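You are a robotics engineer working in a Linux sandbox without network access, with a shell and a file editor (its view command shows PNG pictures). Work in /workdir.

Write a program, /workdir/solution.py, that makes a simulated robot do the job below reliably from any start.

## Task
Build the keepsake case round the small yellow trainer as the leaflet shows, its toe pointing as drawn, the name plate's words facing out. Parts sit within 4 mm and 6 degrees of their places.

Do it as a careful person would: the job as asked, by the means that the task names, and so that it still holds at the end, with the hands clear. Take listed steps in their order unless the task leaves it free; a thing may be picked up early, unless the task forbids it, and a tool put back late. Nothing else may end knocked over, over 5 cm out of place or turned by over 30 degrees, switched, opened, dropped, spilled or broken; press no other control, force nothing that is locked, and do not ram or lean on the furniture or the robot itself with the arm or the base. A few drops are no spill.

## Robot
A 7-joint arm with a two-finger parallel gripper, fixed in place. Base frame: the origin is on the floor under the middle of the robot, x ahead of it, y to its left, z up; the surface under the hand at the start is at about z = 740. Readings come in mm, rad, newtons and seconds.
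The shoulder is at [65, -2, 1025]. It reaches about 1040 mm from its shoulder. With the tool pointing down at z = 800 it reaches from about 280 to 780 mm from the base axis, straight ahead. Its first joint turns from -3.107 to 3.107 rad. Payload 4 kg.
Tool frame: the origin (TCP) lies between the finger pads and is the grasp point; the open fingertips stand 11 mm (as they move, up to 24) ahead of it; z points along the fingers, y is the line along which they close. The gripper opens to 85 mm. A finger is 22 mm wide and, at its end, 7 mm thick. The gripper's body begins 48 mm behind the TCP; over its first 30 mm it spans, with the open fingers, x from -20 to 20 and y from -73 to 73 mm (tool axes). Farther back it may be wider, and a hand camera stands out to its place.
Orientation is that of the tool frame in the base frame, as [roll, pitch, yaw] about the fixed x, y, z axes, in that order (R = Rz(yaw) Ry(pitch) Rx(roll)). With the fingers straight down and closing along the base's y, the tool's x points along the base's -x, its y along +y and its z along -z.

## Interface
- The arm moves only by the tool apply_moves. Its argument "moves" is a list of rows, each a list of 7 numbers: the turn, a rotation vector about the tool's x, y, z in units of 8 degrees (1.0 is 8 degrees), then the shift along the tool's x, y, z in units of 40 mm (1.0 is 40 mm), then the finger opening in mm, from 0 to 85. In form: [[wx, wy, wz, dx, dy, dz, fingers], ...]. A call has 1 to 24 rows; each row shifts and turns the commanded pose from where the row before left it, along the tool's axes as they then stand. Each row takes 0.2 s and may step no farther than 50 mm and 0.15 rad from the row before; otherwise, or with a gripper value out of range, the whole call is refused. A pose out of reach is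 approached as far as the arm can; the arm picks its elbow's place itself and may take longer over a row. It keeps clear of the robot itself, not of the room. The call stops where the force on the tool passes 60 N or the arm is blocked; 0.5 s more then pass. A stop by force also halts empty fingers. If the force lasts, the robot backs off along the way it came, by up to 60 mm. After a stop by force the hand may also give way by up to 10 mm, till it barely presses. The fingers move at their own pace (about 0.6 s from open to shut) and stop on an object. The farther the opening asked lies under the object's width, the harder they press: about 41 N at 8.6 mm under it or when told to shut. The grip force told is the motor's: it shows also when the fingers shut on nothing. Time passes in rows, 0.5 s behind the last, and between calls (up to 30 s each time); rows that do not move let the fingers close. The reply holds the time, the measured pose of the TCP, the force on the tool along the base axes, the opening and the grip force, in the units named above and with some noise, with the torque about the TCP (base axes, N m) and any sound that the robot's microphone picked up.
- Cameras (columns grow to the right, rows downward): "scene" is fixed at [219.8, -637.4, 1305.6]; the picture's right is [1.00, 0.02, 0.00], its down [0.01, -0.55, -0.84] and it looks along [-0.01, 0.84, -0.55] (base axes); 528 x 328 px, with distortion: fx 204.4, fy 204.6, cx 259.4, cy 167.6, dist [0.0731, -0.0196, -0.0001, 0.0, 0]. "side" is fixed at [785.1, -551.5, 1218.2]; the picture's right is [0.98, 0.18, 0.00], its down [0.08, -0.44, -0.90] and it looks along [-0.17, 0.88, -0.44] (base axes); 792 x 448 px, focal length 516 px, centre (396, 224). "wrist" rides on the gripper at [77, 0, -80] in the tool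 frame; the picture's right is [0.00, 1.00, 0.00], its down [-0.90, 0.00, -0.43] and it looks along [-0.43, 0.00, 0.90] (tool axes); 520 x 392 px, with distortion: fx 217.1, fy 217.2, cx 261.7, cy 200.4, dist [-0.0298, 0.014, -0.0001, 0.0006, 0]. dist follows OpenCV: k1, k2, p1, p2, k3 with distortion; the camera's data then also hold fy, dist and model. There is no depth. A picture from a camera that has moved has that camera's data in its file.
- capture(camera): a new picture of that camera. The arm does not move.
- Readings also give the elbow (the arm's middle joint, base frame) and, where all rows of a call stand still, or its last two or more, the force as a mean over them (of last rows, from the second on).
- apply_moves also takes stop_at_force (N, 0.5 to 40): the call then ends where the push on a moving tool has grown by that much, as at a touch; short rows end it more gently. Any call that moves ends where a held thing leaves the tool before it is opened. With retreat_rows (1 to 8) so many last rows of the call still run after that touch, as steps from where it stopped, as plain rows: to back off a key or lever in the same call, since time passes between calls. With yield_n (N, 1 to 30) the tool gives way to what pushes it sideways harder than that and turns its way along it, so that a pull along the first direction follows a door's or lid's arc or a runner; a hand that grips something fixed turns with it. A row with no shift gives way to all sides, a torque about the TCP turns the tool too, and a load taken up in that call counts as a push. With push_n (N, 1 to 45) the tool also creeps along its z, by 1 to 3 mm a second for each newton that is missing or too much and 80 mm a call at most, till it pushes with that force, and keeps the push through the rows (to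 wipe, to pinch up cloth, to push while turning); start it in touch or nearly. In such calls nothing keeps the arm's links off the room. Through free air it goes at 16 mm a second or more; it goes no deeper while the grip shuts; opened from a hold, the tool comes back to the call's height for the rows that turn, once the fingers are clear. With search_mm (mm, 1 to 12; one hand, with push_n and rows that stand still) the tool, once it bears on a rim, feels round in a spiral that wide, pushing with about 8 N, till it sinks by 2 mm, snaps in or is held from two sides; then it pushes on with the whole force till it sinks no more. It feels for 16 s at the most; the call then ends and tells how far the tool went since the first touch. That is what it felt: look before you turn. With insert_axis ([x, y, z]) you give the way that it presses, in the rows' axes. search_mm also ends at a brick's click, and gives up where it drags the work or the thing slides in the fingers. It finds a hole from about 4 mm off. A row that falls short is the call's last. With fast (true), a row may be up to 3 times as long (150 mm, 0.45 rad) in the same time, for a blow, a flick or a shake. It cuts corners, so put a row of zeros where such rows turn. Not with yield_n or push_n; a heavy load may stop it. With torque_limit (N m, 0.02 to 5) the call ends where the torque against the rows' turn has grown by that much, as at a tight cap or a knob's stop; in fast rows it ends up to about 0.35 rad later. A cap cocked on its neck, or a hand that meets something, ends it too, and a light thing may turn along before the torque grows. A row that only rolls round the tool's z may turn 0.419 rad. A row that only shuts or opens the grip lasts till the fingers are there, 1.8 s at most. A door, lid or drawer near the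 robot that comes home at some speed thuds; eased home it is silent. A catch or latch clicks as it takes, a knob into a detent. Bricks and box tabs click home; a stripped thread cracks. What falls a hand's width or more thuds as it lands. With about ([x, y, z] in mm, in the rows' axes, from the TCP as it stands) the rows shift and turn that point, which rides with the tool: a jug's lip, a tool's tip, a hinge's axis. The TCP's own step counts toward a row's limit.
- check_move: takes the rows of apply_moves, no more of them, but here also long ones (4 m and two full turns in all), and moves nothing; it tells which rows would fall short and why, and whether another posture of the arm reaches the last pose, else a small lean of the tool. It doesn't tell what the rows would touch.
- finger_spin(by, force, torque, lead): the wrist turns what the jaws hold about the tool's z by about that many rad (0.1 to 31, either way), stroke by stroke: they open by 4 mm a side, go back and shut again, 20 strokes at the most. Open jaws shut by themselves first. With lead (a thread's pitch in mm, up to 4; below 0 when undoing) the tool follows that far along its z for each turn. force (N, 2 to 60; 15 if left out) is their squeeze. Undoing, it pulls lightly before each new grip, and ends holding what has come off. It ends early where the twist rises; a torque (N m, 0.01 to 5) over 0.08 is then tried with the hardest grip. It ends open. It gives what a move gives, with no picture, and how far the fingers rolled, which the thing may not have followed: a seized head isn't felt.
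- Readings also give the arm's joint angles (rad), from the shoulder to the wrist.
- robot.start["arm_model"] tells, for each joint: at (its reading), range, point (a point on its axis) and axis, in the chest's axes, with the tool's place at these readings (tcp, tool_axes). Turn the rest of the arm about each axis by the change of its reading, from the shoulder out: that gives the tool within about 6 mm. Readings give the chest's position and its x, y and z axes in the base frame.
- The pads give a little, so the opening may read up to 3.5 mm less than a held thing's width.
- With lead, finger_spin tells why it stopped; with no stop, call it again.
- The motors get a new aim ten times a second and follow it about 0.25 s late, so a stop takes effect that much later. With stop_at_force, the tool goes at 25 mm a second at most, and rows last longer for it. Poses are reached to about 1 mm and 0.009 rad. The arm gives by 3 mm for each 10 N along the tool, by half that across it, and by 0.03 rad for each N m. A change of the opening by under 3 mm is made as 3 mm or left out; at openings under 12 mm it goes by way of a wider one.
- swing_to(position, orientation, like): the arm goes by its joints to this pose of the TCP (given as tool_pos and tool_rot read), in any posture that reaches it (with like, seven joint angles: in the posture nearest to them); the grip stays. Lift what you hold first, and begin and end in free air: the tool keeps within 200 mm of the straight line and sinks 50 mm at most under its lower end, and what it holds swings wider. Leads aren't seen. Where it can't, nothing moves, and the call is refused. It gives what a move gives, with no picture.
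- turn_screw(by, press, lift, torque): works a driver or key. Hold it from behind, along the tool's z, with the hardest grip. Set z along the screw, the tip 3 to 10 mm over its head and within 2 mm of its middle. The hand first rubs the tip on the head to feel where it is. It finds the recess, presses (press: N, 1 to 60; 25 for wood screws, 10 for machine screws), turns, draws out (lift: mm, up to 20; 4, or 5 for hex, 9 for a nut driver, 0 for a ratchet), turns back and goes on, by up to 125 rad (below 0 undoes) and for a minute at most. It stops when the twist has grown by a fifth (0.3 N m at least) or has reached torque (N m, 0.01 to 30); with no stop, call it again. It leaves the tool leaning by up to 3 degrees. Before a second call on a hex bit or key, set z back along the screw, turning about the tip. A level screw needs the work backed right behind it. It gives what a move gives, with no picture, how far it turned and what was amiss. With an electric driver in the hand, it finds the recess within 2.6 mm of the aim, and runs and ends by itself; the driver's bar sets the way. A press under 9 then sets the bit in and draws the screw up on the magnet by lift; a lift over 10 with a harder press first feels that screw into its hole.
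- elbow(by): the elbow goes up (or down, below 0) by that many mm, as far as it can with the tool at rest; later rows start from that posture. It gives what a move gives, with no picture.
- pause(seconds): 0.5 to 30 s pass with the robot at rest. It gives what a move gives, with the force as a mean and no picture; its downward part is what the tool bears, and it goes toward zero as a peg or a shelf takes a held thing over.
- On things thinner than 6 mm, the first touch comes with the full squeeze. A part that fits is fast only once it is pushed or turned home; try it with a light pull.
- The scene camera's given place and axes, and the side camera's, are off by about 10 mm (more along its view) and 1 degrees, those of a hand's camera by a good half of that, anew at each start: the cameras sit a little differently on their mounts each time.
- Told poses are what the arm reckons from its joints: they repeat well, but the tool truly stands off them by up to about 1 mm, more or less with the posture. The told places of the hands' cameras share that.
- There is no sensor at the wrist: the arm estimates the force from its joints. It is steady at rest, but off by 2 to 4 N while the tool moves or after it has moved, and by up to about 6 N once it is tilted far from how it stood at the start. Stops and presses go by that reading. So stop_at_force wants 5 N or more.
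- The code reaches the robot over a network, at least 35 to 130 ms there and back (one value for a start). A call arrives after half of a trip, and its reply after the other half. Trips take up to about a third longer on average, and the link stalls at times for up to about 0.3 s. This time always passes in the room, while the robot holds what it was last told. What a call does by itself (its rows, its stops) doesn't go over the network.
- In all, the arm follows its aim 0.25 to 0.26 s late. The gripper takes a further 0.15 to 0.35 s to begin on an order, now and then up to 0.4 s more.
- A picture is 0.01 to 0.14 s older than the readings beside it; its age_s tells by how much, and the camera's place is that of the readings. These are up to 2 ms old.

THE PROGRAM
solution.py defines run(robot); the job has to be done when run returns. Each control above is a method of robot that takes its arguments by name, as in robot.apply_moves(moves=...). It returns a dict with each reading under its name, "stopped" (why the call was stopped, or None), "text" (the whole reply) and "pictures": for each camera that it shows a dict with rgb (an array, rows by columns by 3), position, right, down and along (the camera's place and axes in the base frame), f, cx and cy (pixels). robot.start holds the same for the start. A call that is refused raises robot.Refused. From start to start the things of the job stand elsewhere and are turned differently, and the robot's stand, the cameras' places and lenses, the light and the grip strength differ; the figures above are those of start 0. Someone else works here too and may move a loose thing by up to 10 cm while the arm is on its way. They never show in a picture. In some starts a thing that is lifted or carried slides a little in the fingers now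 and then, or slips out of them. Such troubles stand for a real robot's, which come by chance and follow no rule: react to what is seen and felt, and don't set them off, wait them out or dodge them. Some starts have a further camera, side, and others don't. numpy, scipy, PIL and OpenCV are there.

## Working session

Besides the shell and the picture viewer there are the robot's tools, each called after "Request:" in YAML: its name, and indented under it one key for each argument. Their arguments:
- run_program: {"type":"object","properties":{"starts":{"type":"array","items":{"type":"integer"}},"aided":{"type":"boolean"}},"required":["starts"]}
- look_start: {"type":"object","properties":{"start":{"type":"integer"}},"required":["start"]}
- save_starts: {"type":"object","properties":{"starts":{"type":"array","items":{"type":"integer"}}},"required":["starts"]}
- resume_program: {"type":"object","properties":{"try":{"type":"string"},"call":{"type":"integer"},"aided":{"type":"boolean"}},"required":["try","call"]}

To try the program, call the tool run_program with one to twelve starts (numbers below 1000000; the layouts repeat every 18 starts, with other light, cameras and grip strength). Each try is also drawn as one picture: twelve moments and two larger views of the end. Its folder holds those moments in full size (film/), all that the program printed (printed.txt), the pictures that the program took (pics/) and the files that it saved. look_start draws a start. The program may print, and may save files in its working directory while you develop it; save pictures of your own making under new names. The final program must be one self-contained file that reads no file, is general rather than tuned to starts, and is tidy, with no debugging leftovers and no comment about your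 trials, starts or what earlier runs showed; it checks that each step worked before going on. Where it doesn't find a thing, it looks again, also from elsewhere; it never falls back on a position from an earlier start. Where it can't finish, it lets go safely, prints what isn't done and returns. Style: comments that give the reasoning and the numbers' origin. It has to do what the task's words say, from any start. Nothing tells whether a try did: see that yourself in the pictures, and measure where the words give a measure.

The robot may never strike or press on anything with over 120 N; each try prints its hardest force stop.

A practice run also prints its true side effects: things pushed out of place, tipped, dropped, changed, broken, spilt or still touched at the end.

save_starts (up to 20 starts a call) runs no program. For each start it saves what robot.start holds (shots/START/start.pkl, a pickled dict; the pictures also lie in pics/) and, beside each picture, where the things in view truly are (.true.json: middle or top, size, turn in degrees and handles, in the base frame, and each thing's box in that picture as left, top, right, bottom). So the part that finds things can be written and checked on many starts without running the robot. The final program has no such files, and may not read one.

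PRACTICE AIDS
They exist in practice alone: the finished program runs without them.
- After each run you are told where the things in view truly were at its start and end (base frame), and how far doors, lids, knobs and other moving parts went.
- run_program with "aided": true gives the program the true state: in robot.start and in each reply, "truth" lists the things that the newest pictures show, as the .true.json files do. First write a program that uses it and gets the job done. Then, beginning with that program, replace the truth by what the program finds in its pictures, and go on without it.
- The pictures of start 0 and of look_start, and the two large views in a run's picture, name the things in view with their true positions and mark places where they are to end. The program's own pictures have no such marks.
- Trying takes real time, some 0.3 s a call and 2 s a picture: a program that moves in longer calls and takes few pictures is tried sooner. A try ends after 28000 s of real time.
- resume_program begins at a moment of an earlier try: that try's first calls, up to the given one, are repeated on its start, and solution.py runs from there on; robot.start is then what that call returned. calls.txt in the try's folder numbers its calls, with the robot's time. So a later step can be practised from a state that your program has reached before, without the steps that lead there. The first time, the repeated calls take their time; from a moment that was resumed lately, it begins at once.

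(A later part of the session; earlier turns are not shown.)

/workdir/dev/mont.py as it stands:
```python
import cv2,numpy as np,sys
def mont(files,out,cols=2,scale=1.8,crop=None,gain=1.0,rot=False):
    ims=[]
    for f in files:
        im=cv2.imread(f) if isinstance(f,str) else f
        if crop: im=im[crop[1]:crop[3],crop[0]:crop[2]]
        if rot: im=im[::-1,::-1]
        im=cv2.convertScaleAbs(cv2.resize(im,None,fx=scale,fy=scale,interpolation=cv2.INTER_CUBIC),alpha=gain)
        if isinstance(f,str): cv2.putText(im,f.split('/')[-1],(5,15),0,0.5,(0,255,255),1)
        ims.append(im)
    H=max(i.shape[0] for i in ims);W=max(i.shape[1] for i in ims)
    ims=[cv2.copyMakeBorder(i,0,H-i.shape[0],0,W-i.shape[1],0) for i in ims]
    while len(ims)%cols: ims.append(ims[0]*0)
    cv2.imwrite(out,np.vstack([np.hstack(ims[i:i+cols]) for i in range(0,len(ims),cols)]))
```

```bash
cd /workdir && grep -v "refused\|review\|twins" runs/022_start54/log.txt | cut -c1-200 | sed -n '/trainer/,$p' | tail -n 115 | head -n 90
```

```text
   TRUTH NEW small yellow trainer [540.0, 324.0, 797.0] -164.0 0 was [541.0, 325.0, 852.0] -164.0
 382.1 v35 confirm: base {sup 0.91/0.87 n178 d [-0.5 -0.5 -0.1  0.   0.  -0.1] ±[0.1 0.1 0.2 0.  0.  0.1] TRUE-EST[-0.0 -0.2 -0.4 yaw -0.3 tilt 0]}
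 382.1 v35 placed: trainer {sup 0.70/0.61 n105 d [0.3 2.2 0.2 0.  0.  0.8] ±[0.2 0.1 0.3 0.  0.  0.2] TRUE-EST[-0.0 -0.5 -0.7 yaw -0.1 tilt 0]} [0.29 2.22 0.21 0.   0.   0.82]
 385.2 v36 confirm: rack {sup 1.00/1.00 n57 d [ 0.5  0.1  0.4  0.   0.  -0.1] ±[0.1 0.2 0.2 0.  0.  0.1] TRUE-EST[0.1 -0.2 -0.9 yaw -0.1 tilt 0]}
 385.2 v36 located: left pane {sup 0.57/0.57 n110 d [-0.1 -0.2  0.1 -0.1  0.  -0.1] ±[0.2 0.2 0.3 0.1 0.  0.1] TRUE-EST[0.1 -0.5 -0.1 yaw 0.1 tilt 2]}
 385.2 v36 plan: left pane 7.2 23 2 [  8.51   0.   -13.76 173.87   0.    46.59]
 396.0 v37 before the grip: left pane {sup 0.60/0.60 n214 d [-0.2 -0.3 -0.3 -0.   0.   0. ] ±[0.2 0.1 0.2 0.1 0.  0.1] TRUE-EST[0.3 -0.2 0.2 yaw 0.0 tilt 2]} {sup 0.79/0.76 n99 d [-0.  -0.4  0.1 -0.  
 402.7 v38 gripped: left pane 3.2 [-0.39  0.    0.52 -0.   -0.02 -0.  ] {sup 0.60/0.60 n47 d [ 0.1 -0.1 -0.1  0.1  0.6  0. ] ±[1.1 0.1 2.  0.2 0.3 0.1] TRUE-EST[-0.0 0.1 0.3 yaw 0.2 tilt 0]} believed 
 404.8 v38 plan: left pane 7.1 1 2 [  8.51   0.   -13.76 173.87   0.    46.59]
 417.2 v39 hover: left pane believed TRUE-EST[1.6 0.4 -3.4 yaw -0.0 tilt 4]
 417.2 v39 confirm: base {sup 0.91/0.91 n161 d [ 0.4 -0.1 -0.3  0.   0.  -0.1] ±[0.2 0.1 0.3 0.  0.  0.1] TRUE-EST[-0.4 -0.1 -0.2 yaw -0.2 tilt 0]}
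   [apply_moves] 424.1 stopped=stopped in row 4: the force on the tool changed by as much as was asked; the commanded pose now lies on the row's line, as far along as the tool got sound=None F=[-1.4, 
 424.1 v39 felt: left pane [0 0] 100.4 [-1.4 -0.6 -1.5]
   [apply_moves] 430.9 stopped=stopped in row 4: the force on the tool changed by as much as was asked; the commanded pose now lies on the row's line, as far along as the tool got sound=None F=[-0.6, 
 430.9 v39 felt: left pane [ 0 -6] 102.9 [-0.6 -0.8 -2.2]
   [apply_moves] 437.5 stopped=stopped in row 4: the force on the tool changed by as much as was asked; the commanded pose now lies on the row's line, as far along as the tool got sound=None F=[-2.3, 
 437.5 v39 felt: left pane [0 0] 100.7 [-2.3 -2.4  0. ]
   [apply_moves] 444.0 stopped=stopped in row 4: the force on the tool changed by as much as was asked; the commanded pose now lies on the row's line, as far along as the tool got sound=None F=[-0.2, 
 444.0 v39 felt: left pane [1.3 0. ] 100.5 [-0.2  0.6 -1.2]
   [apply_moves] 450.4 stopped=stopped in row 4: the force on the tool changed by as much as was asked; the commanded pose now lies on the row's line, as far along as the tool got sound=None F=[-2.0, 
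 450.4 v39 felt: left pane [0.65 1.13] 100.8 [-2.  -0.3 -0.6]
   [apply_moves] 457.0 stopped=stopped in row 4: the force on the tool changed by as much as was asked; the commanded pose now lies on the row's line, as far along as the tool got sound=None F=[-2.3, 
 457.0 v39 felt: left pane [-0.65  1.13] 100.4 [-2.3 -1.1 -0.2]
   [apply_moves] 463.5 stopped=stopped in row 4: the force on the tool changed by as much as was asked; the commanded pose now lies on the row's line, as far along as the tool got sound=None F=[-0.5, 
 463.5 v39 felt: left pane [-1.3  0. ] 100.5 [-0.5 -0.4 -0.7]
   [apply_moves] 469.9 stopped=stopped in row 4: the force on the tool changed by as much as was asked; the commanded pose now lies on the row's line, as far along as the tool got sound=None F=[-1.9, 
 469.9 v39 felt: left pane [-0.65 -1.13] 100.4 [-1.9 -0.3  1. ]
   [apply_moves] 476.3 stopped=stopped in row 4: the force on the tool changed by as much as was asked; the commanded pose now lies on the row's line, as far along as the tool got sound=None F=[0.2, -
 476.3 v39 felt: left pane [ 0.65 -1.13] 100.7 [ 0.2 -0.2 -0.6]
   [apply_moves] 482.7 stopped=stopped in row 4: the force on the tool changed by as much as was asked; the commanded pose now lies on the row's line, as far along as the tool got sound=None F=[-2.1, 
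 482.7 v39 felt: left pane [2.6 0. ] 101.2 [-2.1  0.1  2.2]
   [apply_moves] 489.1 stopped=stopped in row 3: the force on the tool changed by as much as was asked; the commanded pose now lies on the row's line, as far along as the tool got sound=None F=[-0.8, 
 489.1 v39 felt: left pane [2.1  1.53] 102.2 [-0.8 -0.4  1.3]
   [apply_moves] 495.6 stopped=stopped in row 4: the force on the tool changed by as much as was asked; the commanded pose now lies on the row's line, as far along as the tool got sound=None F=[-1.5, 
 495.6 v39 felt: left pane [0.8  2.47] 101.7 [-1.5 -0.6  0.5]
   [apply_moves] 502.1 stopped=stopped in row 4: the force on the tool changed by as much as was asked; the commanded pose now lies on the row's line, as far along as the tool got sound=None F=[-2.1, 
 502.1 v39 felt: left pane [-0.8   2.47] 101.4 [-2.1 -1.9 -0.4]
   [apply_moves] 508.6 stopped=stopped in row 3: the force on the tool changed by as much as was asked; the commanded pose now lies on the row's line, as far along as the tool got sound=None F=[-1.5, 
 508.6 v39 felt: left pane [-2.1   1.53] 101.1 [-1.5 -0.1 -0.5]
   [apply_moves] 515.1 stopped=stopped in row 4: the force on the tool changed by as much as was asked; the commanded pose now lies on the row's line, as far along as the tool got sound=None F=[-1.1, 
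 515.1 v39 felt: left pane [-2.6  0. ] 100.1 [-1.1 -1.1  1.2]
   [apply_moves] 521.8 stopped=stopped in row 5: the force on the tool changed by as much as was asked; the commanded pose now lies on the row's line, as far along as the tool got sound=None F=[-1.1, 
 521.8 v39 felt: left pane [-2.1  -1.53] 100.1 [-1.1  2.5  0.6]
   [apply_moves] 528.5 stopped=stopped in row 4: the force on the tool changed by as much as was asked; the commanded pose now lies on the row's line, as far along as the tool got sound=None F=[-2.5, 
 528.5 v39 felt: left pane [-0.8  -2.47] 100.2 [-2.5 -0.9  0.6]
   [apply_moves] 535.2 stopped=stopped in row 4: the force on the tool changed by as much as was asked; the commanded pose now lies on the row's line, as far along as the tool got sound=None F=[-0.4, 
 535.2 v39 felt: left pane [ 0.8  -2.47] 100.4 [-0.4  0.2  0.3]
   [apply_moves] 542.0 stopped=stopped in row 4: the force on the tool changed by as much as was asked; the commanded pose now lies on the row's line, as far along as the tool got sound=None F=[-1.4, 
 542.0 v39 felt: left pane [ 2.1  -1.53] 100.7 [-1.4 -1.1  2.7]
Trouble with the left pane: the left pane does not go in.
 542.0 v39 plan: left pane 7.1 1 2 [  8.51   0.   -13.76 173.87   0.    46.59]
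 547.2 v40 hover: left pane believed TRUE-EST[3.2 0.2 -5.1 yaw -0.2 tilt 10]
 547.2 v40 confirm: base {sup 0.93/0.90 n161 d [ 0.   0.5 -0.1  0.   0.   0.1] ±[0.2 0.1 0.3 0.  0.  0.1] TRUE-EST[-0.4 -0.6 -0.4 yaw -0.3 tilt 0]}
   [apply_moves] 553.9 stopped=stopped in row 4: the force on the tool changed by as much as was asked; the commanded pose now lies on the row's line, as far along as the tool got sound=None F=[-0.1, 
 553.9 v40 felt: left pane [0 0] 99.5 [-0.1 -1.2  3.1]
   [apply_moves] 560.7 stopped=stopped in row 4: the force on the tool changed by as much as was asked; the commanded pose now lies on the row's line, as far along as the tool got sound=None F=[0.0, -
 560.7 v40 felt: left pane [ 0 -6] 101.1 [ 0.  -1.4  0.4]
   [apply_moves] 567.6 stopped=stopped in row 4: the force on the tool changed by as much as was asked; the commanded pose now lies on the row's line, as far along as the tool got sound=None F=[-0.9, 
 567.6 v40 felt: left pane [0 0] 99.9 [-0.9 -0.8  0.4]
   [apply_moves] 574.3 stopped=stopped in row 5: the force on the tool changed by as much as was asked; the commanded pose now lies on the row's line, as far along as the tool got sound=None F=[-3.0, 
 574.3 v40 felt: left pane [1.3 0. ] 99.9 [-3.   1.4  1.4]
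   [apply_moves] 580.7 stopped=stopped in row 4: the force on the tool changed by as much as was asked; the commanded pose now lies on the row's line, as far along as the tool got sound=None F=[-1.3, 
 580.7 v40 felt: left pane [0.65 1.13] 99.6 [-1.3 -1.1  0.3]
   [apply_moves] 587.2 stopped=stopped in row 4: the force on the tool changed by as much as was asked; the commanded pose now lies on the row's line, as far along as the tool got sound=None F=[-1.9, 
 587.2 v40 felt: left pane [-0.65  1.13] 99.4 [-1.9 -1.6  1.3]
   [apply_moves] 593.7 stopped=stopped in row 4: the force on the tool changed by as much as was asked; the commanded pose now lies on the row's line, as far along as the tool got sound=None F=[-2.9, 
 593.7 v40 felt: left pane [-1.3  0. ] 99.1 [-2.9 -0.1  1. ]
   [apply_moves] 600.2 stopped=stopped in row 4: the force on the tool changed by as much as was asked; the commanded pose now lies on the row's line, as far along as the tool got sound=None F=[-3.9, 
 600.2 v40 felt: left pane [-0.65 -1.13] 99.4 [-3.9 -0.9 -0.9]
   [apply_moves] 606.8 stopped=stopped in row 4: the force on the tool changed by as much as was asked; the commanded pose now lies on the row's line, as far along as the tool got sound=None F=[-0.9, 
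 606.8 v40 felt: left pane [ 0.65 -1.13] 99.6 [-0.9 -1.2  0.6]
   [apply_moves] 613.3 stopped=stopped in row 4: the force on the tool changed by as much as was asked; the commanded pose now lies on the row's line, as far along as the tool got sound=None F=[-0.6, 
 613.3 v40 felt: left pane [2.6 0. ] 99.8 [-0.6 -0.9  2.3]
   [apply_moves] 619.7 stopped=stopped in row 4: the force on the tool changed by as much as was asked; the commanded pose now lies on the row's line, as far along as the tool got sound=None F=[-1.3, 
 619.7 v40 felt: left pane [2.1  1.53] 100.4 [-1.3  0.8  0.7]
   [apply_moves] 626.1 stopped=stopped in row 4: the force on the tool changed by as much as was asked; the commanded pose now lies on the row's line, as far along as the tool got sound=None F=[-2.2, 
 626.1 v40 felt: left pane [0.8  2.47] 99.9 [-2.2 -0.7 -0.2]
   [apply_moves] 632.6 stopped=stopped in row 4: the force on the tool changed by as much as was asked; the commanded pose now lies on the row's line, as far along as the tool got sound=None F=[-1.0, 
 632.6 v40 felt: left pane [-0.8   2.47] 100.3 [-1.  -0.8  0.2]
   [apply_moves] 639.1 stopped=stopped in row 4: the force on the tool changed by as much as was asked; the commanded pose now lies on the row's line, as far along as the tool got sound=None F=[-2.0, 
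 639.1 v40 felt: left pane [-2.1   1.53] 98.8 [-2.   1.1  1.2]
   [apply_moves] 645.6 stopped=stopped in row 4: the force on the tool changed by as much as was asked; the commanded pose now lies on the row's line, as far along as the tool got sound=None F=[0.3, 0
 645.6 v40 felt: left pane [-2.6  0. ] 98.8 [0.3 0.3 1.2]
   [apply_moves] 652.0 stopped=stopped in row 4: the force on the tool changed by as much as was asked; the commanded pose now lies on the row's line, as far along as the tool got sound=None F=[-1.1, 
 652.0 v40 felt: left pane [-2.1  -1.53] 99.0 [-1.1  0.1  0.1]
   [apply_moves] 658.6 stopped=stopped in row 4: the force on the tool changed by as much as was asked; the commanded pose now lies on the row's line, as far along as the tool got sound=None F=[-1.4, 
 658.6 v40 felt: left pane [-0.8  -2.47] 100.4 [-1.4 -0.3  2.4]
   [apply_moves] 665.4 stopped=stopped in row 4: the force on the tool changed by as much as was asked; the commanded pose now lies on the row's line, as far along as the tool got sound=None F=[-0.6, 
 665.4 v40 felt: left pane [ 0.8  -2.47] 100.9 [-0.6  0.5 -0.1]
   [apply_moves] 672.0 stopped=stopped in row 4: the force on the tool changed by as much as was asked; the commanded pose now lies on the row's line, as far along as the tool got sound=None F=[-2.3, 
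```

```bash
cd /workdir && grep -v "refused\|review\|twins\|apply_moves\|felt: left" runs/022_start54/log.txt | cut -c1-260 | tail -n 32; echo; grep -v "refused\|review\|apply_moves" runs/022_start55/log.txt | cut -c1-260 | sed -n '/located: trainer/,$p'; echo;  grep -v "refused\|review\|apply_moves" runs/022_start56/log.txt | cut -c1-260 | sed -n '/located: trainer/,/located: left pane/p'
```

```text
 382.1 v35 placed: trainer {sup 0.70/0.61 n105 d [0.3 2.2 0.2 0.  0.  0.8] ±[0.2 0.1 0.3 0.  0.  0.2] TRUE-EST[-0.0 -0.5 -0.7 yaw -0.1 tilt 0]} [0.29 2.22 0.21 0.   0.   0.82]
 385.2 v36 confirm: rack {sup 1.00/1.00 n57 d [ 0.5  0.1  0.4  0.   0.  -0.1] ±[0.1 0.2 0.2 0.  0.  0.1] TRUE-EST[0.1 -0.2 -0.9 yaw -0.1 tilt 0]}
 385.2 v36 located: left pane {sup 0.57/0.57 n110 d [-0.1 -0.2  0.1 -0.1  0.  -0.1] ±[0.2 0.2 0.3 0.1 0.  0.1] TRUE-EST[0.1 -0.5 -0.1 yaw 0.1 tilt 2]}
 385.2 v36 plan: left pane 7.2 23 2 [  8.51   0.   -13.76 173.87   0.    46.59]
 396.0 v37 before the grip: left pane {sup 0.60/0.60 n214 d [-0.2 -0.3 -0.3 -0.   0.   0. ] ±[0.2 0.1 0.2 0.1 0.  0.1] TRUE-EST[0.3 -0.2 0.2 yaw 0.0 tilt 2]} {sup 0.79/0.76 n99 d [-0.  -0.4  0.1 -0.   0.  -0.2] ±[0.2 0.2 0.3 0.1 0.  0.1] TRUE-EST[0.4 0.2 0.2 y
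 402.7 v38 gripped: left pane 3.2 [-0.39  0.    0.52 -0.   -0.02 -0.  ] {sup 0.60/0.60 n47 d [ 0.1 -0.1 -0.1  0.1  0.6  0. ] ±[1.1 0.1 2.  0.2 0.3 0.1] TRUE-EST[-0.0 0.1 0.3 yaw 0.2 tilt 0]} believed TRUE-EST[0.2 0.2 0.2 yaw 0.2 tilt 0]
 404.8 v38 plan: left pane 7.1 1 2 [  8.51   0.   -13.76 173.87   0.    46.59]
 417.2 v39 hover: left pane believed TRUE-EST[1.6 0.4 -3.4 yaw -0.0 tilt 4]
 417.2 v39 confirm: base {sup 0.91/0.91 n161 d [ 0.4 -0.1 -0.3  0.   0.  -0.1] ±[0.2 0.1 0.3 0.  0.  0.1] TRUE-EST[-0.4 -0.1 -0.2 yaw -0.2 tilt 0]}
Trouble with the left pane: the left pane does not go in.
 542.0 v39 plan: left pane 7.1 1 2 [  8.51   0.   -13.76 173.87   0.    46.59]
 547.2 v40 hover: left pane believed TRUE-EST[3.2 0.2 -5.1 yaw -0.2 tilt 10]
 547.2 v40 confirm: base {sup 0.93/0.90 n161 d [ 0.   0.5 -0.1  0.   0.   0.1] ±[0.2 0.1 0.3 0.  0.  0.1] TRUE-EST[-0.4 -0.6 -0.4 yaw -0.3 tilt 0]}
Trouble with the left pane: the left pane does not go in.
 672.0 v40 plan: left pane 4.9 1 1 [  8.51   0.   -13.76 173.87   0.    46.59]
 672.0 v40 rest: left pane [357.32 438.38 848.81   0.     0.    47.96] [0. 0. 1.]
   TRUTH NEW short pane [367.0, 453.0, 799.0] 48.0 3 was [648.0, 357.0, 927.0] 105.0
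 717.1 v41 confirm: rack {sup 1.00/1.00 n58 d [-0.4  0.1  0.3  0.   0.  -0. ] ±[0.1 0.2 0.2 0.  0.  0.1] TRUE-EST[0.4 -0.3 -0.8 yaw -0.1 tilt 0]}
 717.1 v41 located: left pane {sup 0.31/0.31 n109 d [-0.5 -0.   0.  -0.   0.   0. ] ±[0.4 0.3 0.3 0.2 0.  0.2] TRUE-EST[18.6 4.6 -0.3 yaw -0.1 tilt 3]}
 732.4 v43 found again: rack {sup 0.99/0.98 n186 d [ 0. -0. -0.  0.  0. -0.] ±[0.1 0.1 0.2 0.  0.  0.1] TRUE-EST[-0.0 -0.1 -0.5 yaw -0.1 tilt 0]}
 737.0 v44 confirm: rack {sup 1.00/1.00 n58 d [-0.3  0.1  0.3  0.   0.   0.1] ±[0.1 0.2 0.2 0.  0.  0.1] TRUE-EST[0.2 -0.2 -0.9 yaw -0.2 tilt 0]}
 737.0 v44 located: left pane {sup 0.31/0.31 n108 d [ 0.3 -0.   0.  -0.   0.  -0. ] ±[0.4 0.2 0.3 0.1 0.  0.2] TRUE-EST[12.9 4.8 -0.3 yaw -0.2 tilt 3]}
 752.4 v46 found again: rack {sup 0.99/0.99 n186 d [-0. -0.  0.  0.  0.  0.] ±[0.1 0.1 0.2 0.  0.  0.1] TRUE-EST[-0.0 -0.1 -0.6 yaw -0.1 tilt 0]}
 756.8 v47 confirm: rack {sup 1.00/1.00 n58 d [-0.2 -0.   0.2  0.   0.  -0. ] ±[0.1 0.2 0.2 0.  0.  0.1] TRUE-EST[0.1 -0.0 -0.8 yaw -0.1 tilt 0]}
 756.8 v47 located: left pane {sup 0.34/0.34 n109 d [-0.2 -0.1  0.  -0.   0.   0. ] ±[0.3 0.2 0.3 0.2 0.  0.2] TRUE-EST[18.1 4.9 -0.3 yaw -0.2 tilt 3]}
 772.1 v49 found again: rack {sup 1.00/1.00 n186 d [-0. -0.  0.  0.  0. -0.] ±[0.1 0.1 0.2 0.  0.  0.1] TRUE-EST[0.2 -0.0 -0.6 yaw -0.1 tilt 0]}
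 859.1 v57 ways: [0.48 0.47 0.46 0.46 0.23 0.23 0.22 0.22]
 859.1 v57 sought: left pane {sup 0.65/0.59 n591 d [-0.1 -0.3  0.  -0.2  0.1 -0.4] ±[0.1 0.1 0.2 0.1 0.1 0.1] TRUE-EST[0.9 -0.1 -5.5 yaw 0.3 tilt 3]} -0.03 [-0.    0.03  1.  ]
 959.7 v63 ways: [0.4  0.4  0.4  0.4  0.36 0.36 0.36 0.36]
 959.7 v63 sought: left pane {sup 0.42/0.42 n38 d [-2.2  1.7 -0.1 -1.3  0.  -2.2] ±[1.9 3.1 3.3 4.  3.  3.6] TRUE-EST[-287.7 -32.4 -440.5 yaw 84.1 tilt 2]} -0.00 [-0.06 -1.   -0.02]
Stopped: the left pane is not to be found. Not in place: left pane, right pane, long pane, name plate, lid.
cpu 124

 255.2 v24 located: trainer {sup 0.51/0.51 n211 d [ 0.4 -0.3  0.2  0.   0.   0.2] ±[0.2 0.1 0.3 0.  0.  0.1] TRUE-EST[-27.1 4.5 -1.0 yaw -0.4 tilt 0]}
 268.8 v26 twins: trainer [0.9, 0.48]
 268.8 v26 found again: trainer {sup 0.90/0.88 n231 d [ 0.  -0.1  0.2  0.   0.   0.3] ±[0.1 0.1 0.3 0.  0.  0.2] TRUE-EST[1.0 -0.9 -0.8 yaw 0.3 tilt 0]}
 282.9 v28 twins: trainer [0.83, 0.43]
 282.9 v28 located: trainer {sup 0.83/0.82 n212 d [-0.  -0.   0.1  0.   0.   0. ] ±[0.1 0.1 0.3 0.  0.  0.1] TRUE-EST[1.2 -0.8 -1.2 yaw 0.5 tilt 0]}
 282.9 v28 plan: trainer 1.3 11 1 [ -74.93   -0.     67.82  123.66 -123.66   -7.56]
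 293.7 v29 before the grip: trainer {sup 0.81/0.81 n313 d [ 0.1 -0.  -0.2  0.   0.   0.1] ±[0.1 0.1 0.2 0.  0.  0.1] TRUE-EST[1.1 -0.8 -1.0 yaw 0.4 tilt 0]} {sup 0.89/0.85 n101 d [ 0.3 -0.  -0.4  0.   0.   0.3] ±[0.2 0.1 0.3 0.  0.  0.2] TRUE-EST[0.8 -0.8 -0.6
 299.9 v30 gripped: trainer 7.0 [ 0.1   0.   -0.27  0.   -0.01  0.  ] {sup 0.60/0.60 n89 d [-5.2 -0.   8.7 -0.2  2.8  0.3] ±[0.4 0.2 0.5 0.2 0.2 0.2] TRUE-EST[1.6 -3.4 7.9 yaw 1.3 tilt 0]} believed TRUE-EST[0.5 1.4 -0.9 yaw 1.3 tilt 0]
 301.9 v30 plan: trainer 1.1 1 1 [ -74.93   -0.     67.82  123.66 -123.66   -7.56]
 313.4 v31 hover: trainer believed TRUE-EST[0.6 1.8 -1.3 yaw 1.7 tilt 0]
 313.4 v31 confirm: base {sup 0.99/0.98 n146 d [-0.3  0.4 -0.1  0.   0.  -0.1] ±[0.1 0.1 0.2 0.  0.  0.1] TRUE-EST[0.7 0.2 -0.4 yaw 0.1 tilt 0]}
 320.9 v31 felt: trainer [0 0] 0.6 [-0.9 -0.6  6. ]
   TRUTH NEW small yellow trainer [443.0, 230.0, 797.0] 23.0 0 was [443.0, 230.0, 850.0] 24.0
 336.8 v32 confirm: base {sup 0.94/0.91 n200 d [-0.2 -0.6 -0.   0.   0.  -0. ] ±[0.1 0.1 0.2 0.  0.  0.1] TRUE-EST[0.8 0.8 -0.5 yaw 0.1 tilt 0]}
 336.8 v32 placed: trainer {sup 0.56/0.45 n104 d [-0.   1.6  0.3  0.   0.   1.1] ±[0.2 0.1 0.4 0.  0.  0.2] TRUE-EST[0.4 0.9 -0.8 yaw 0.0 tilt 0]} [-0.01  1.58  0.33  0.    0.    1.07]
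 343.6 v33 confirm: base {sup 0.92/0.91 n153 d [ 0.2 -0.1 -0.2  0.   0.   0.1] ±[0.1 0.1 0.2 0.  0.  0.1] TRUE-EST[0.6 0.9 -0.3 yaw 0.0 tilt 0]}
 343.6 v33 placed: trainer {sup 0.57/0.52 n220 d [-0.2  1.9  0.6  0.   0.   0.4] ±[0.1 0.1 0.3 0.  0.  0.2] TRUE-EST[0.4 0.6 -1.1 yaw 0.6 tilt 0]} [-0.2   1.93  0.55  0.    0.    0.41]
Trouble with the trainer: the trainer is not seen in its place.
 350.3 v34 confirm: base {sup 0.90/0.86 n220 d [ 0.3  0.1 -0.1  0.   0.   0.1] ±[0.1 0.1 0.2 0.  0.  0.1] TRUE-EST[0.3 0.7 -0.4 yaw -0.0 tilt 0]}
 350.3 v34 twins: trainer [0.66, 0.46]
 350.3 v34 located: trainer {sup 0.66/0.55 n96 d [-0.1  0.   0.3  0.   0.   0.1] ±[0.2 0.1 0.4 0.  0.  0.2] TRUE-EST[0.1 0.6 -1.0 yaw -0.5 tilt 0]}
 365.7 v36 twins: base [0.94, 0.68]
 365.7 v36 found again: base {sup 0.94/0.92 n387 d [ 0.  -0.  -0.1  0.   0.  -0. ] ±[0.1 0.1 0.2 0.  0.  0.1] TRUE-EST[0.8 0.9 0.0 yaw 0.0 tilt 0]}
 370.4 v37 confirm: base {sup 0.96/0.95 n220 d [ 0.  -0.   0.3  0.   0.   0. ] ±[0.1 0.1 0.2 0.  0.  0.1] TRUE-EST[0.8 1.0 -0.3 yaw -0.0 tilt 0]}
 370.4 v37 twins: trainer [0.58, 0.45]
 370.4 v37 located: trainer {sup 0.58/0.47 n96 d [-0.1  0.   0.2  0.   0.   0.1] ±[0.2 0.1 0.4 0.  0.  0.3] TRUE-EST[0.5 0.7 -1.0 yaw -0.5 tilt 0]}
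 385.7 v39 twins: base [0.93, 0.67]
 385.7 v39 found again: base {sup 0.93/0.91 n387 d [ 0.  -0.  -0.1  0.   0.  -0. ] ±[0.1 0.1 0.2 0.  0.  0.1] TRUE-EST[0.6 0.8 -0.2 yaw 0.1 tilt 0]}
 390.5 v40 confirm: base {sup 0.97/0.96 n219 d [0.2 0.3 0.3 0.  0.  0. ] ±[0.1 0.1 0.2 0.  0.  0.1] TRUE-EST[0.3 0.5 -0.5 yaw 0.1 tilt 0]}
 390.5 v40 twins: trainer [0.62, 0.54]
 390.5 v40 located: trainer {sup 0.62/0.51 n96 d [-0.1  0.   0.3  0.   0.   0. ] ±[0.2 0.1 0.4 0.  0.  0.2] TRUE-EST[0.1 0.4 -1.1 yaw 0.1 tilt 0]}
 405.8 v42 twins: base [0.95, 0.67]
 405.8 v42 found again: base {sup 0.95/0.94 n386 d [ 0.  -0.  -0.1  0.   0.  -0. ] ±[0.1 0.1 0.2 0.  0.  0.1] TRUE-EST[0.5 1.1 -0.1 yaw 0.1 tilt 0]}
 490.9 v50 ways: [ 0.72 -1.19 -2.02 -2.09 -3.69 -3.72 -4.41 -5.32]
 490.9 v50 sought: trainer {sup 0.82/0.82 n713 d [-0. -0. -0.  0.  0.  0.] ±[0.1 0.1 0.2 0.1 0.2 0.1] TRUE-EST[0.1 0.8 -1.8 yaw -0.0 tilt 0]} -0.02 [-0.02 -0.    1.  ]
 618.4 v58 ways: [ 0.71 -1.28 -2.02 -2.13 -3.78 -3.85 -4.62 -5.46]
 618.4 v58 sought: trainer {sup 0.79/0.78 n1478 d [-0.   0.  -0.   0.1  0.   0. ] ±[0.1 0.1 0.1 0.1 0.1 0.1] TRUE-EST[0.2 0.7 -1.9 yaw -0.1 tilt 0]} -0.02 [-0.02 -0.    1.  ]
Stopped: the trainer is not to be found. Not in place: trainer, left pane, right pane, long pane, name plate, lid.
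cpu 144

 275.2 v24 located: trainer {sup 0.82/0.82 n202 d [-0.3 -0.   0.6  0.   0.   0.1] ±[0.1 0.1 0.3 0.  0.  0.1] TRUE-EST[-0.0 0.2 -1.6 yaw 0.7 tilt 0]}
 275.2 v24 plan: trainer 3.0 5 1 [ -74.95    2.24   67.62  119.41 -118.14    3.13]
 286.7 v25 before the grip: trainer {sup 0.79/0.79 n302 d [-0.1  0.  -0.1  0.   0.   0.1] ±[0.1 0.  0.2 0.  0.  0.1] TRUE-EST[0.1 0.2 -1.4 yaw 0.6 tilt 0]} {sup 0.79/0.79 n100 d [-0.   0.1 -0.3  0.   0.   0.3] ±[0.2 0.1 0.3 0.  0.  0.1] TRUE-EST[0.1 0.0 -1.1 y
 293.0 v26 gripped: trainer 8.4 [ 0.49 -0.   -0.61  0.    0.12  0.  ] {sup 0.62/0.62 n87 d [-5.5 -0.4  6.8  0.   2.7 -0.4] ±[0.4 0.2 0.4 0.2 0.2 0.2] TRUE-EST[1.0 -3.2 7.5 yaw -0.2 tilt 0]} believed TRUE-EST[0.5 1.6 -0.0 yaw 0.6 tilt 0]
 295.1 v26 plan: trainer 2.5 1 1 [ -74.95    2.24   67.62  119.41 -118.14    3.13]
 305.9 v27 hover: trainer believed TRUE-EST[0.1 1.3 -0.7 yaw 0.8 tilt 1]
 305.9 v27 confirm: base {sup 0.98/0.94 n141 d [ 0.1  0.3  0.4  0.   0.  -0.1] ±[0.1 0.1 0.2 0.  0.  0.1] TRUE-EST[-0.6 -0.3 -0.9 yaw -0.3 tilt 0]}
 313.3 v27 felt: trainer [0 0] 0.7 [-3.3  0.6  8.6]
   TRUTH NEW small yellow trainer [540.0, 318.0, 797.0] 58.0 0 was [541.0, 317.0, 851.0] 57.0
 321.1 v28 confirm: base {sup 0.96/0.95 n176 d [-0.2 -0.   0.   0.   0.   0.1] ±[0.1 0.1 0.2 0.  0.  0.1] TRUE-EST[-0.5 -0.2 -0.5 yaw -0.4 tilt 0]}
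 321.1 v28 placed: trainer {sup 0.84/0.81 n105 d [0.1 3.  0.3 0.  0.  1.3] ±[0.2 0.1 0.3 0.  0.  0.1] TRUE-EST[0.1 -0.1 -0.8 yaw 0.4 tilt 0]} [0.07 2.99 0.35 0.   0.   1.26]
 327.9 v29 confirm: base {sup 0.91/0.89 n153 d [ 0.3 -0.2  0.2  0.   0.  -0. ] ±[0.1 0.1 0.2 0.  0.  0.1] TRUE-EST[-0.7 0.0 -0.7 yaw -0.3 tilt 0]}
 327.9 v29 placed: trainer {sup 0.76/0.73 n218 d [-0.3  3.2  0.8  0.   0.   1. ] ±[0.1 0.1 0.3 0.  0.  0.1] TRUE-EST[0.1 -0.0 -1.3 yaw 0.6 tilt 0]} [-0.26  3.21  0.76  0.    0.    1.04]
Trouble with the trainer: the trainer is not seen in its place.
 334.5 v30 confirm: base {sup 0.96/0.95 n185 d [ 0.   0.1  0.3  0.   0.  -0.1] ±[0.1 0.1 0.1 0.  0.  0.1] TRUE-EST[-0.7 -0.1 -0.8 yaw -0.3 tilt 0]}
 334.5 v30 twins: trainer [0.83, 0.49]
 334.5 v30 located: trainer {sup 0.83/0.79 n95 d [-0.1 -0.   0.2  0.   0.  -0. ] ±[0.2 0.1 0.3 0.  0.  0.2] TRUE-EST[0.2 0.1 -1.6 yaw 0.4 tilt 0]}
 334.5 v30 plan: trainer 1.2 10 1 [ -74.93   -0.     67.82  123.66 -123.66   -7.56]
 340.8 v31 before the grip: trainer {sup 0.77/0.72 n193 d [ 0.5 -0.1 -0.8  0.   0.   0.2] ±[0.1 0.1 0.2 0.  0.  0.1] TRUE-EST[-0.3 0.1 -0.7 yaw 0.2 tilt 0]} {sup 0.73/0.67 n97 d [ 0.1 -0.1 -0.3  0.   0.   0.1] ±[0.2 0.1 0.2 0.  0.  0.1] TRUE-EST[-0.4 0.2 -0.5 
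 347.1 v32 gripped: trainer 7.6 [-0.04 -0.    0.13  0.    0.13 -0.  ] {sup 0.49/0.48 n84 d [-3.3 -0.   5.6 -0.4  2.9  0.4] ±[0.4 0.2 0.4 0.2 0.2 0.2] TRUE-EST[1.1 -3.1 5.3 yaw -0.6 tilt 0]} believed TRUE-EST[0.3 -0.5 -0.6 yaw -0.6 tilt 0]
 349.2 v32 plan: trainer 1.0 1 1 [ -74.93   -0.     67.82  123.66 -123.66   -7.56]
 357.7 v33 hover: trainer believed TRUE-EST[-0.3 -0.2 -0.7 yaw -0.5 tilt 0]
 357.7 v33 confirm: base {sup 0.98/0.96 n143 d [ 0.2 -0.1  0.4  0.   0.   0. ] ±[0.1 0.1 0.1 0.  0.  0.1] TRUE-EST[-0.9 0.1 -0.9 yaw -0.3 tilt 0]}
 365.2 v33 felt: trainer [0 0] -0.1 [-2.9 -0.2  7.3]
   TRUTH NEW small yellow trainer [543.0, 316.0, 797.0] 56.0 0 was [540.0, 318.0, 797.0] 58.0
 372.2 v34 confirm: base {sup 0.93/0.92 n176 d [-0.3  0.1  0.1  0.   0.  -0. ] ±[0.1 0.1 0.2 0.  0.  0.1] TRUE-EST[-0.6 -0.0 -0.6 yaw -0.3 tilt 0]}
 372.2 v34 placed: trainer {sup 0.83/0.79 n105 d [ 0.4  0.4  0.3  0.   0.  -0.1] ±[0.2 0.1 0.3 0.  0.  0.1] TRUE-EST[-0.4 -0.9 -0.8 yaw -0.2 tilt 0]} [ 0.37  0.4   0.27  0.    0.   -0.14]
 382.2 v35 confirm: rack {sup 1.00/1.00 n57 d [-0.2 -0.5 -0.1  0.   0.   0. ] ±[0.1 0.2 0.2 0.  0.  0.1] TRUE-EST[-0.2 0.4 -0.4 yaw 0.3 tilt 0]}
 382.2 v35 twins: left pane [0.82]
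 382.2 v35 located: left pane {sup 0.82/0.82 n110 d [ 0.  0. -0.  0.  0. -0.] ±[0.2 0.1 0.3 0.1 0.  0.1] TRUE-EST[-0.7 0.6 0.1 yaw 0.5 tilt 2]}
```

```bash
cd /workdir && grep -v "refused\|review\|twins\|apply_moves" runs/022_start58/log.txt | cut -c1-230 | grep "plan\|handy\|Trouble\|felt\|right pane" | head -40; echo; grep -v "refused\|review\|twins\|apply_moves" runs/022_start53/log.txt | cut -c1-260 | sed -n '/located: lid/,$p'; grep -c refused runs/022_start*/log.txt
```

```text
  86.8 v8 plan: back wall 0.9 22 1 [  0.     0.   -12.03 180.     0.     0.  ]
 106.2 v10 plan: back wall 0.8 1 1 [  0.     0.   -12.03 180.     0.     0.  ]
 124.5 v11 felt: back wall [0 0] 1.0 [-3.   0.   8.2]
 124.5 v11 handy: [-41.78   4.26   0.     0.     0.   -24.  ]
 166.9 v16 plan: left post 1.0 20 1 [  0.     0.    -9.58 180.     0.     0.  ]
 184.6 v18 plan: left post 0.8 1 1 [  0.     0.    -9.58 180.     0.     0.  ]
 204.3 v19 felt: left post [0 0] 0.6 [-1.4 -0.3  9.2]
 219.5 v21 plan: right post 5.7 16 1 [ -2.16   0.    -9.77 179.32   0.    15.69]
 237.0 v23 plan: right post 5.5 1 1 [ -2.16   0.    -9.77 179.32   0.    15.69]
 261.8 v24 felt: right post [0 0] 1.0 [-2.3  0.1  8.4]
 285.9 v27 plan: trainer 2.8 5 1 [ -74.95    2.24   67.62  119.41 -118.14    3.13]
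 306.1 v29 plan: trainer 2.6 1 1 [ -74.95    2.24   67.62  119.41 -118.14    3.13]
 324.7 v30 felt: trainer [0 0] 1.8 [-1.  -0.3  2.2]
 343.1 v32 plan: left pane 1.5 28 2 [  0.     0.   -12.02 180.     0.     0.  ]
 361.4 v34 plan: left pane 1.5 1 2 [  0.     0.   -12.02 180.     0.     0.  ]
 383.6 v35 felt: left pane [0 0] -0.1 [-0.7  0.5  5.1]
 394.8 v37 located: right pane {sup 0.66/0.66 n105 d [ 0.  -0.  -0.1 -0.   0.  -0. ] ±[0.2 0.2 0.3 0.1 0.  0.1] TRUE-EST[-0.3 0.3 0.2 yaw -0.1 tilt 2]}
 394.8 v37 plan: right pane inf 16 2 None
Trouble with the right pane: no grip on the right pane will do for its place.
 397.0 v38 located: right pane {sup 0.64/0.64 n105 d [ 0.1 -0.  -0.  -0.   0.   0. ] ±[0.2 0.2 0.3 0.1 0.  0.1] TRUE-EST[-0.2 0.3 0.1 yaw -0.1 tilt 2]}
 397.0 v38 plan: right pane inf 15 2 None
Trouble with the right pane: no grip on the right pane will do for its place.
 399.0 v39 located: right pane {sup 0.70/0.70 n106 d [ 0.1  0.   0.   0.   0.  -0. ] ±[0.2 0.2 0.3 0.1 0.  0.1] TRUE-EST[-0.2 0.1 0.1 yaw 0.0 tilt 2]}
 399.0 v39 plan: right pane inf 16 2 None
Trouble with the right pane: no grip on the right pane will do for its place.
 401.1 v40 located: right pane {sup 0.66/0.66 n105 d [ 0.  -0.  -0.1 -0.   0.   0. ] ±[0.2 0.2 0.3 0.1 0.  0.1] TRUE-EST[0.2 0.3 0.3 yaw -0.1 tilt 2]}
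 401.1 v40 plan: right pane inf 16 2 None
Trouble with the right pane: no grip on the right pane will do for its place.
 403.2 v41 located: right pane {sup 0.68/0.68 n105 d [ 0. -0. -0. -0.  0. -0.] ±[0.2 0.2 0.3 0.1 0.  0.1] TRUE-EST[0.3 0.1 0.1 yaw -0.1 tilt 2]}
 403.2 v41 plan: right pane inf 16 2 None
Trouble with the right pane: no grip on the right pane will do for its place.
 405.4 v42 located: right pane {sup 0.68/0.68 n105 d [-0.  -0.1 -0.  -0.   0.   0. ] ±[0.2 0.2 0.3 0.1 0.  0.1] TRUE-EST[0.3 0.3 0.2 yaw -0.2 tilt 2]}
 405.4 v42 plan: right pane inf 15 2 None
Trouble with the right pane: no grip on the right pane will do for its place.
 407.5 v43 located: right pane {sup 0.70/0.70 n105 d [-0. -0. -0. -0.  0. -0.] ±[0.2 0.2 0.3 0.1 0.  0.1] TRUE-EST[0.4 0.2 0.1 yaw -0.1 tilt 2]}
 407.5 v43 plan: right pane inf 16 2 None
Trouble with the right pane: no grip on the right pane will do for its place.
Stopped: the right pane could not be put in. Not in place: right pane, long pane, name plate, lid.

 587.4 v50 located: lid {sup 0.95/0.94 n260 d [ 0.1 -0.   0.  -0.   0.1  0. ] ±[0.1 0.1 0.1 0.1 0.1 0.1] TRUE-EST[0.6 -0.8 -0.1 yaw 0.7 tilt 0]}
 587.4 v50 plan: lid 1.9 18 2 [ -2.2    0.     6.46 179.32   0.    15.69]
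 597.1 v51 before the grip: lid {sup 0.89/0.87 n360 d [-0.1  0.1 -0.  -0.1 -0.1 -0. ] ±[0.1 0.1 0.1 0.1 0.1 0. ] TRUE-EST[0.7 -0.9 -0.0 yaw 0.7 tilt 0]} {sup 0.86/0.78 n100 d [-0.1  0.2  0.4 -0.3  0.2 -0.1] ±[0.1 0.1 0.3 0.1 0.2 0.1] TRUE-EST[0.8 -1.2 -0.4 yaw
 603.2 v52 gripped: lid 14.0 [-0.23 -0.    0.07 -0.   -0.13 -0.  ] {sup 0.89/0.79 n70 d [-0.3 -0.  -0.4  0.1 -0.2  0.1] ±[0.2 0.1 0.2 0.1 0.1 0.1] TRUE-EST[0.5 -0.1 -0.4 yaw -0.2 tilt 0]} believed TRUE-EST[0.0 -0.1 -0.0 yaw -0.3 tilt 0]
 605.4 v52 plan: lid 1.7 1 2 [ -2.2    0.     6.46 179.32   0.    15.69]
 615.5 v53 hover: lid believed TRUE-EST[0.6 -0.0 -5.5 yaw 0.5 tilt 0]
 620.9 v53 felt: lid [0 0] 5.0 [ 0.3 -1.2 -0.3]
 627.4 v53 felt: lid [ 0 -6] 5.6 [-1.   1.4 -0.9]
 632.6 v53 felt: lid [0 0] 4.4 [-0.8 -0.6  0.7]
 637.7 v53 felt: lid [1.3 0. ] 4.6 [-0.6 -1.1 -0.1]
 642.8 v53 felt: lid [0.65 1.13] 4.5 [-0.4 -0.7  0.4]
 647.9 v53 felt: lid [-0.65  1.13] 4.4 [ 1.2  1.7 -1.4]
 653.0 v53 felt: lid [-1.3  0. ] 4.5 [ 1.   0.5 -1.8]
 658.0 v53 felt: lid [-0.65 -1.13] 4.4 [-0.5  0.8 -0.5]
 663.0 v53 felt: lid [ 0.65 -1.13] 4.3 [-1.5 -0.2 -0.1]
 667.8 v53 felt: lid [2.6 0. ] 4.3 [-1.5  0.1  0.1]
 672.8 v53 felt: lid [2.1  1.53] 4.4 [-0.2 -0.6  0.3]
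 677.8 v53 felt: lid [0.8  2.47] 4.5 [ 0.1 -0.1 -1.9]
 683.0 v53 felt: lid [-0.8   2.47] 4.6 [ 0.5  0.3 -1.2]
 688.0 v53 felt: lid [-2.1   1.53] 4.7 [ 2.8  3.4 -1.9]
 693.2 v53 felt: lid [-2.6  0. ] 4.6 [ 2.   2.4 -2.3]
 698.5 v53 felt: lid [-2.1  -1.53] 4.4 [ 1.1  1.6 -2. ]
 703.4 v53 felt: lid [-0.8  -2.47] 4.3 [ 0.2 -0.2 -0.7]
 708.4 v53 felt: lid [ 0.8  -2.47] 4.6 [-0.3  0.5 -1.6]
 713.4 v53 felt: lid [ 2.1  -1.53] 4.2 [-1.  -1.1 -0.3]
Trouble with the lid: the lid does not go in.
 713.4 v53 plan: lid 1.7 1 2 [ -2.2    0.     6.46 179.32   0.    15.69]
 718.6 v54 hover: lid believed TRUE-EST[0.6 -0.0 -4.2 yaw -0.5 tilt 0]
 719.9 v55 in hand: lid [-1.04 -0.    4.67 -0.    0.08  0.  ] {sup 0.96/0.95 n72 d [-1.4 -0.3  4.2 -0.4 -0.2  0.2] ±[0.2 0.1 0.2 0.1 0.2 0.1] TRUE-EST[1.2 -0.2 0.3 yaw -0.2 tilt 0]} believed TRUE-EST[0.6 -0.0 -4.1 yaw -0.5 tilt 0]
 719.9 v55 SLID: lid [-1.04 -0.    4.67 -0.    0.08  0.  ]
 725.2 v55 felt: lid [0 0] -0.6 [-0.3 -1.3  1.5]
   TRUTH NEW oak case lid [431.0, 222.0, 870.0] 41.0 0 was [432.0, 222.0, 888.0] 42.0
 735.9 v56 placed: lid {sup 0.91/0.88 n139 d [-0.9 -0.   0.2 -0.3 -0.1 -0.1] ±[0.1 0.1 0.1 0.1 0.1 0.1] TRUE-EST[0.8 0.5 -0.2 yaw -0.4 tilt 0]} [-0.97  0.15  0.21 -0.28 -0.07 -0.09]
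The case is built.
cpu 43
runs/022_start48/log.txt:5
runs/022_start49/log.txt:0
runs/022_start50/log.txt:51
runs/022_start51/log.txt:0
runs/022_start52/log.txt:0
runs/022_start53/log.txt:0
runs/022_start54/log.txt:13
runs/022_start55/log.txt:4
runs/022_start56/log.txt:0
runs/022_start57/log.txt:0
runs/022_start58/log.txt:0
runs/022_start59/log.txt:0
```

```bash
cd /workdir && cat dev/off.py dev/lg.sh dev/ed.py; grep -h "right way" runs/02[12]_*/log.txt runs/016_*/log.txt runs/016_*/printed.txt 2>/dev/null | awk '{print $5,$6,$7,$8}' | sort | uniq | tr '\n' ';' ; echo; grep -h "survey" runs/02[12]_*/log.txt | sed 's/array(\[[^]]*\]), //g' | cut -c1-160; grep -A3 handy runs/022_start5[4678]/log.txt | cut -c1-330 | grep -v "TRUTH\|twins"
```

```text
import sys,pickle,glob,os,numpy as np,cv2,time
sys.path.insert(0,'/workdir'); sys.path.insert(0,'/workdir/dev')
np.set_printoptions(precision=2,suppress=True,linewidth=200)
exec(''.join(open(f).read() for f in sorted(glob.glob('/workdir/src/[a-z]_*.py'))))
from mont import mont
def pose_of(r):
    p=shift(*r['tool_pos']); p[:3,:3]=Rotation.from_euler('xyz',r['tool_rot']).as_matrix(); return p
def load(run):
    log=pickle.load(open(f'/workdir/runs/{run}/log.pkl','rb')); V={}; truth={}
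    for k,r in log.items():
        if 'wrist' not in r['pictures']: continue
        V[k]=View(r['pictures']['wrist'],pose_of(r['last']),r['last']['finger_gap']); V[k].truth=r.get('truth')
    return V
import json
def truth(s):
    T={}
    for f in glob.glob(f'/workdir/shots/{s}/**/*.true.json',recursive=True):
        d=json.load(open(f)); d=d if isinstance(d,list) else d.get('things',d)
        for t in d:
            L=T.setdefault(t['name'],[])
            if not any(u['centre']==t['centre'] for u in L): L.append(t)
    out={}
    P=lambda t,z: shift(t['centre'][0],t['centre'][1],z)@turn(z=t['yaw'])
    out['base']=P(T['oak case base'][0],760)@shift(y=10.6)
    out['wall']=P(T['case back wall'][0],867); out['rack']=out['wall']@shift(0,-70,-118)
    out['plate']=P(T['name plate'][0],779); out['board']=out['plate']@shift(75,128,-30)
    out['shoe']=P(T['small yellow trainer'][0],749); out['lid']=P(T['oak case lid'][0],T['oak case lid'][0]['centre'][2]+18)
    out['posts']=[P(t,867) for t in T['grooved post']]; out['shorts']=[P(t,849) for t in T['short pane']]; out['long']=P(T['long pane'][0],849)
    if 'leaflet' in T: out['leaflet']=P(T['leaflet'][0],740)
    return out
def draw(fit,scale=3,pad=25,only=None):
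    ims=[]
    for i,tr in enumerate(fit.traces(1.5)):
        if only is not None and i not in only or len(tr.points)<3: continue
        off,there=tr.nearest(fit.LEAST); lo=np.maximum(tr.pixels.min(0)-pad,0).astype(int); hi=(tr.pixels.max(0)+pad).astype(int)
        im=cv2.convertScaleAbs(cv2.resize(tr.view.rgb[lo[1]:hi[1],lo[0]:hi[0],::-1],None,fx=scale,fy=scale,interpolation=cv2.INTER_CUBIC),alpha=1.25)
        for p,o,t in zip(tr.pixels,off,there):
            q=((p-lo+.5)*scale-.5).round().astype(int); cv2.circle(im,tuple(int(x) for x in q),1,(0,255,0) if t and abs(o)<.8 else (0,0,255),-1)
        ims.append(im)
    return ims
def calib(V,T,keys=('cal','survey'),M=None,oth=Boxes()):
    vs=[v for k,v in V.items() if k.startswith(keys)]; M=M0 if M is None else M
    f=Fit(BASE.edges[:4],BASE.solids,T,oth,vs,M,T,(10,10,0,0,0,3),reaches=(24,16,10,6,3),mount_spread=(6,6,6,.7,.7,.7))
    f=Fit(BASE.edges,BASE.solids,f.pose,oth,vs,f.mount,f.pose,(10,10,0,0,0,3),mount_spread=(6,6,6,.7,.7,.7))
    return f,vs
_s=pickle.load(open('/workdir/shots/1/start.pkl','rb')); M0=told_mount(_s['pictures']['wrist'],pose_of(_s))
#!/bin/bash
# lg.sh run pattern [n]
grep -E "$2" /workdir/runs/$1/log.txt | sed -e 's/±\[[^]]*\]//g' -e 's/  */ /g' -e 's/TRUE-EST/E/g' -e 's/\[ /[/g' | cut -c1-${4:-210} | head -${3:-60}
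def sub(f,a,b):
    f='/workdir/src/'+f if not f.startswith('/') else f
    s=open(f).read(); assert s.count(a)==1,(f,a,s.count(a)); open(f,'w').write(s.replace(a,b))
board [0.66 2.4 ];board [2.11 0.6 ];board [2.22 0.56] ;board [2.22 0.61] ;board [2.24 0.49] ;board [2.35 0.67] ;board [2.38 0.45] ;board [2.46 0.77] ;board [2.48 0.67] ;board [2.49 0.52] ;board [2.51 0.71] ;board [2.53 0.66] ;board [2.53 0.94] ;board [2.54 0.57] ;board [2.54 0.7 ];board [2.56 0.87] ;board [2.56 0.91] ;board [2.56 1.02] ;board [2.57 0.64] ;board [2.63 0.92] ;board [2.63 0.99] ;board [2.65 0.92] ;board [2.65 1.06] ;board [2.65 1.08] ;board [2.69 0.96] ;board [2.74 0.69] ;board [2.76 0.9 ];rack [1.08 1.22] ;rack [2.03 1.36] ;rack [2.08 1.41] ;rack [2.09 1.39] ;rack [2.13 1.59] ;rack [2.28 1.36] ;rack [2.47 1.43] ;rack [2.48 1.72] ;rack [2.54 1.65] ;rack [2.55 1.61] ;rack [2.59 1.68] ;rack [2.6 1.45] ;rack [2.63 1.73] ;rack [2.65 1.62] ;rack [2.68 1.7 ];rack [2.76 1.76] ;rack [2.81 1.69] ;rack [2.81 1.79] ;rack [2.83 1.89] ;rack [2.89 1.71] ;rack [2.94 1.86] ;rack [2.95 1.77] ;rack [3. 1.87] ;rack [3.1 2.03] ;rack [3.12 2.07] ;rack [3.16 1.9 ];rack [3.21 2.09] ;rack [3.27 2.13] ;
  20.1 v3 survey: {'base': (0.88), 'rack': (0.91), 'board': (0.91), 'leaflet': (0.97), 'trainer': (0.9), 'lid': (1.0)}
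  17.8 v3 survey: {'base': (0.78), 'rack': (0.87), 'board': (0.89), 'leaflet': (0.93), 'trainer': (0.78), 'lid': (0.97)}
  19.9 v3 survey: {'base': (0.79), 'rack': (0.89), 'board': (0.9), 'leaflet': (0.95), 'trainer': (0.81), 'lid': (0.97)}
  20.1 v3 survey: {'base': (0.87), 'rack': (0.9), 'board': (0.9), 'leaflet': (1.0), 'trainer': (0.76), 'lid': (0.97)}
  19.6 v3 survey: {'base': (0.83), 'rack': (0.88), 'board': (0.93), 'leaflet': (0.99), 'trainer': (0.8), 'lid': (0.97)}
  19.2 v3 survey: {'base': (0.79), 'rack': (0.89), 'board': (0.9), 'leaflet': (0.94), 'trainer': (0.8), 'lid': (0.95)}
  18.4 v3 survey: {'base': (0.79), 'rack': (0.83), 'board': (0.85), 'leaflet': (0.85), 'trainer': (0.82), 'lid': (0.98)}
  19.1 v3 survey: {'base': (0.84), 'rack': (0.9), 'board': (0.86), 'leaflet': (0.93), 'trainer': (0.8), 'lid': (0.99)}
  19.4 v3 survey: {'base': (0.78), 'rack': (0.88), 'board': (0.89), 'leaflet': (0.94), 'trainer': (0.81), 'lid': (0.98)}
  18.4 v3 survey: {'base': (0.85), 'rack': (0.91), 'board': (0.88), 'leaflet': (0.98), 'trainer': (0.88), 'lid': (0.97)}
  18.2 v3 survey: {'base': (0.75), 'rack': (0.89), 'board': (0.87), 'leaflet': (0.86), 'trainer': (0.81), 'lid': (0.98)}
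  19.8 v3 survey: {'base': (0.77), 'rack': (0.89), 'board': (0.88), 'leaflet': (0.91), 'trainer': (0.86), 'lid': (0.98)}
  20.2 v3 survey: {'base': (0.77), 'rack': (0.91), 'board': (0.88), 'leaflet': (0.96), 'trainer': (0.8), 'lid': (0.97)}
  19.7 v3 survey: {'base': (0.84), 'rack': (0.9), 'board': (0.89), 'leaflet': (0.96), 'trainer': (0.84), 'lid': (0.98)}
  20.1 v3 survey: {'base': (0.81), 'rack': (0.88), 'board': (0.87), 'leaflet': (0.98), 'trainer': (0.78), 'lid': (0.98)}
  20.0 v3 survey: {'base': (0.79), 'rack': (0.88), 'board': (0.91), 'leaflet': (0.98), 'trainer': (0.77), 'lid': (0.98)}
runs/022_start54/log.txt: 129.0 v11 handy: [  0.  -0.   0.   0.   0. -20.]
runs/022_start54/log.txt- 146.8 v12 confirm: base {sup 0.91/0.89 n231 d [ 0.8  0.2 -0.2  0.   0.   1.3] ±[0.1 0.1 0.1 0.  0.  0. ] TRUE-EST[0.1 0.4 -0.3 yaw -0.3 tilt 0]}
--
runs/022_start56/log.txt: 124.7 v11 handy: [-44.3   18.48   0.     0.     0.     0.  ]
runs/022_start56/log.txt- 140.7 v12 confirm: base {sup 0.97/0.96 n230 d [ 1.9 -0.4  0.1  0.   0.   0.5] ±[0.1 0.  0.1 0.  0.  0. ] TRUE-EST[-0.3 0.2 -0.6 yaw -0.3 tilt 0]}
--
runs/022_start57/log.txt: 128.7 v11 handy: [23.07 -6.62  0.    0.    0.   20.  ]
runs/022_start57/log.txt- 145.2 v12 confirm: base {sup 0.98/0.95 n254 d [-1.3  0.3 -0.2  0.   0.  -1.1] ±[0.1 0.1 0.1 0.  0.  0.1] TRUE-EST[-0.0 0.5 -0.3 yaw 0.4 tilt 0]}
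--
runs/022_start58/log.txt: 124.5 v11 handy: [-41.78   4.26   0.     0.     0.   -24.  ]
runs/022_start58/log.txt- 142.5 v12 confirm: base {sup 0.25/0.20 n255 d [ 5.3 -1.5 -0.   0.   0.  -0.2] ±[0.2 0.1 0.2 0.  0.  0.1] TRUE-EST[4.8 2.2 -0.5 yaw 7.5 tilt 0]}
```

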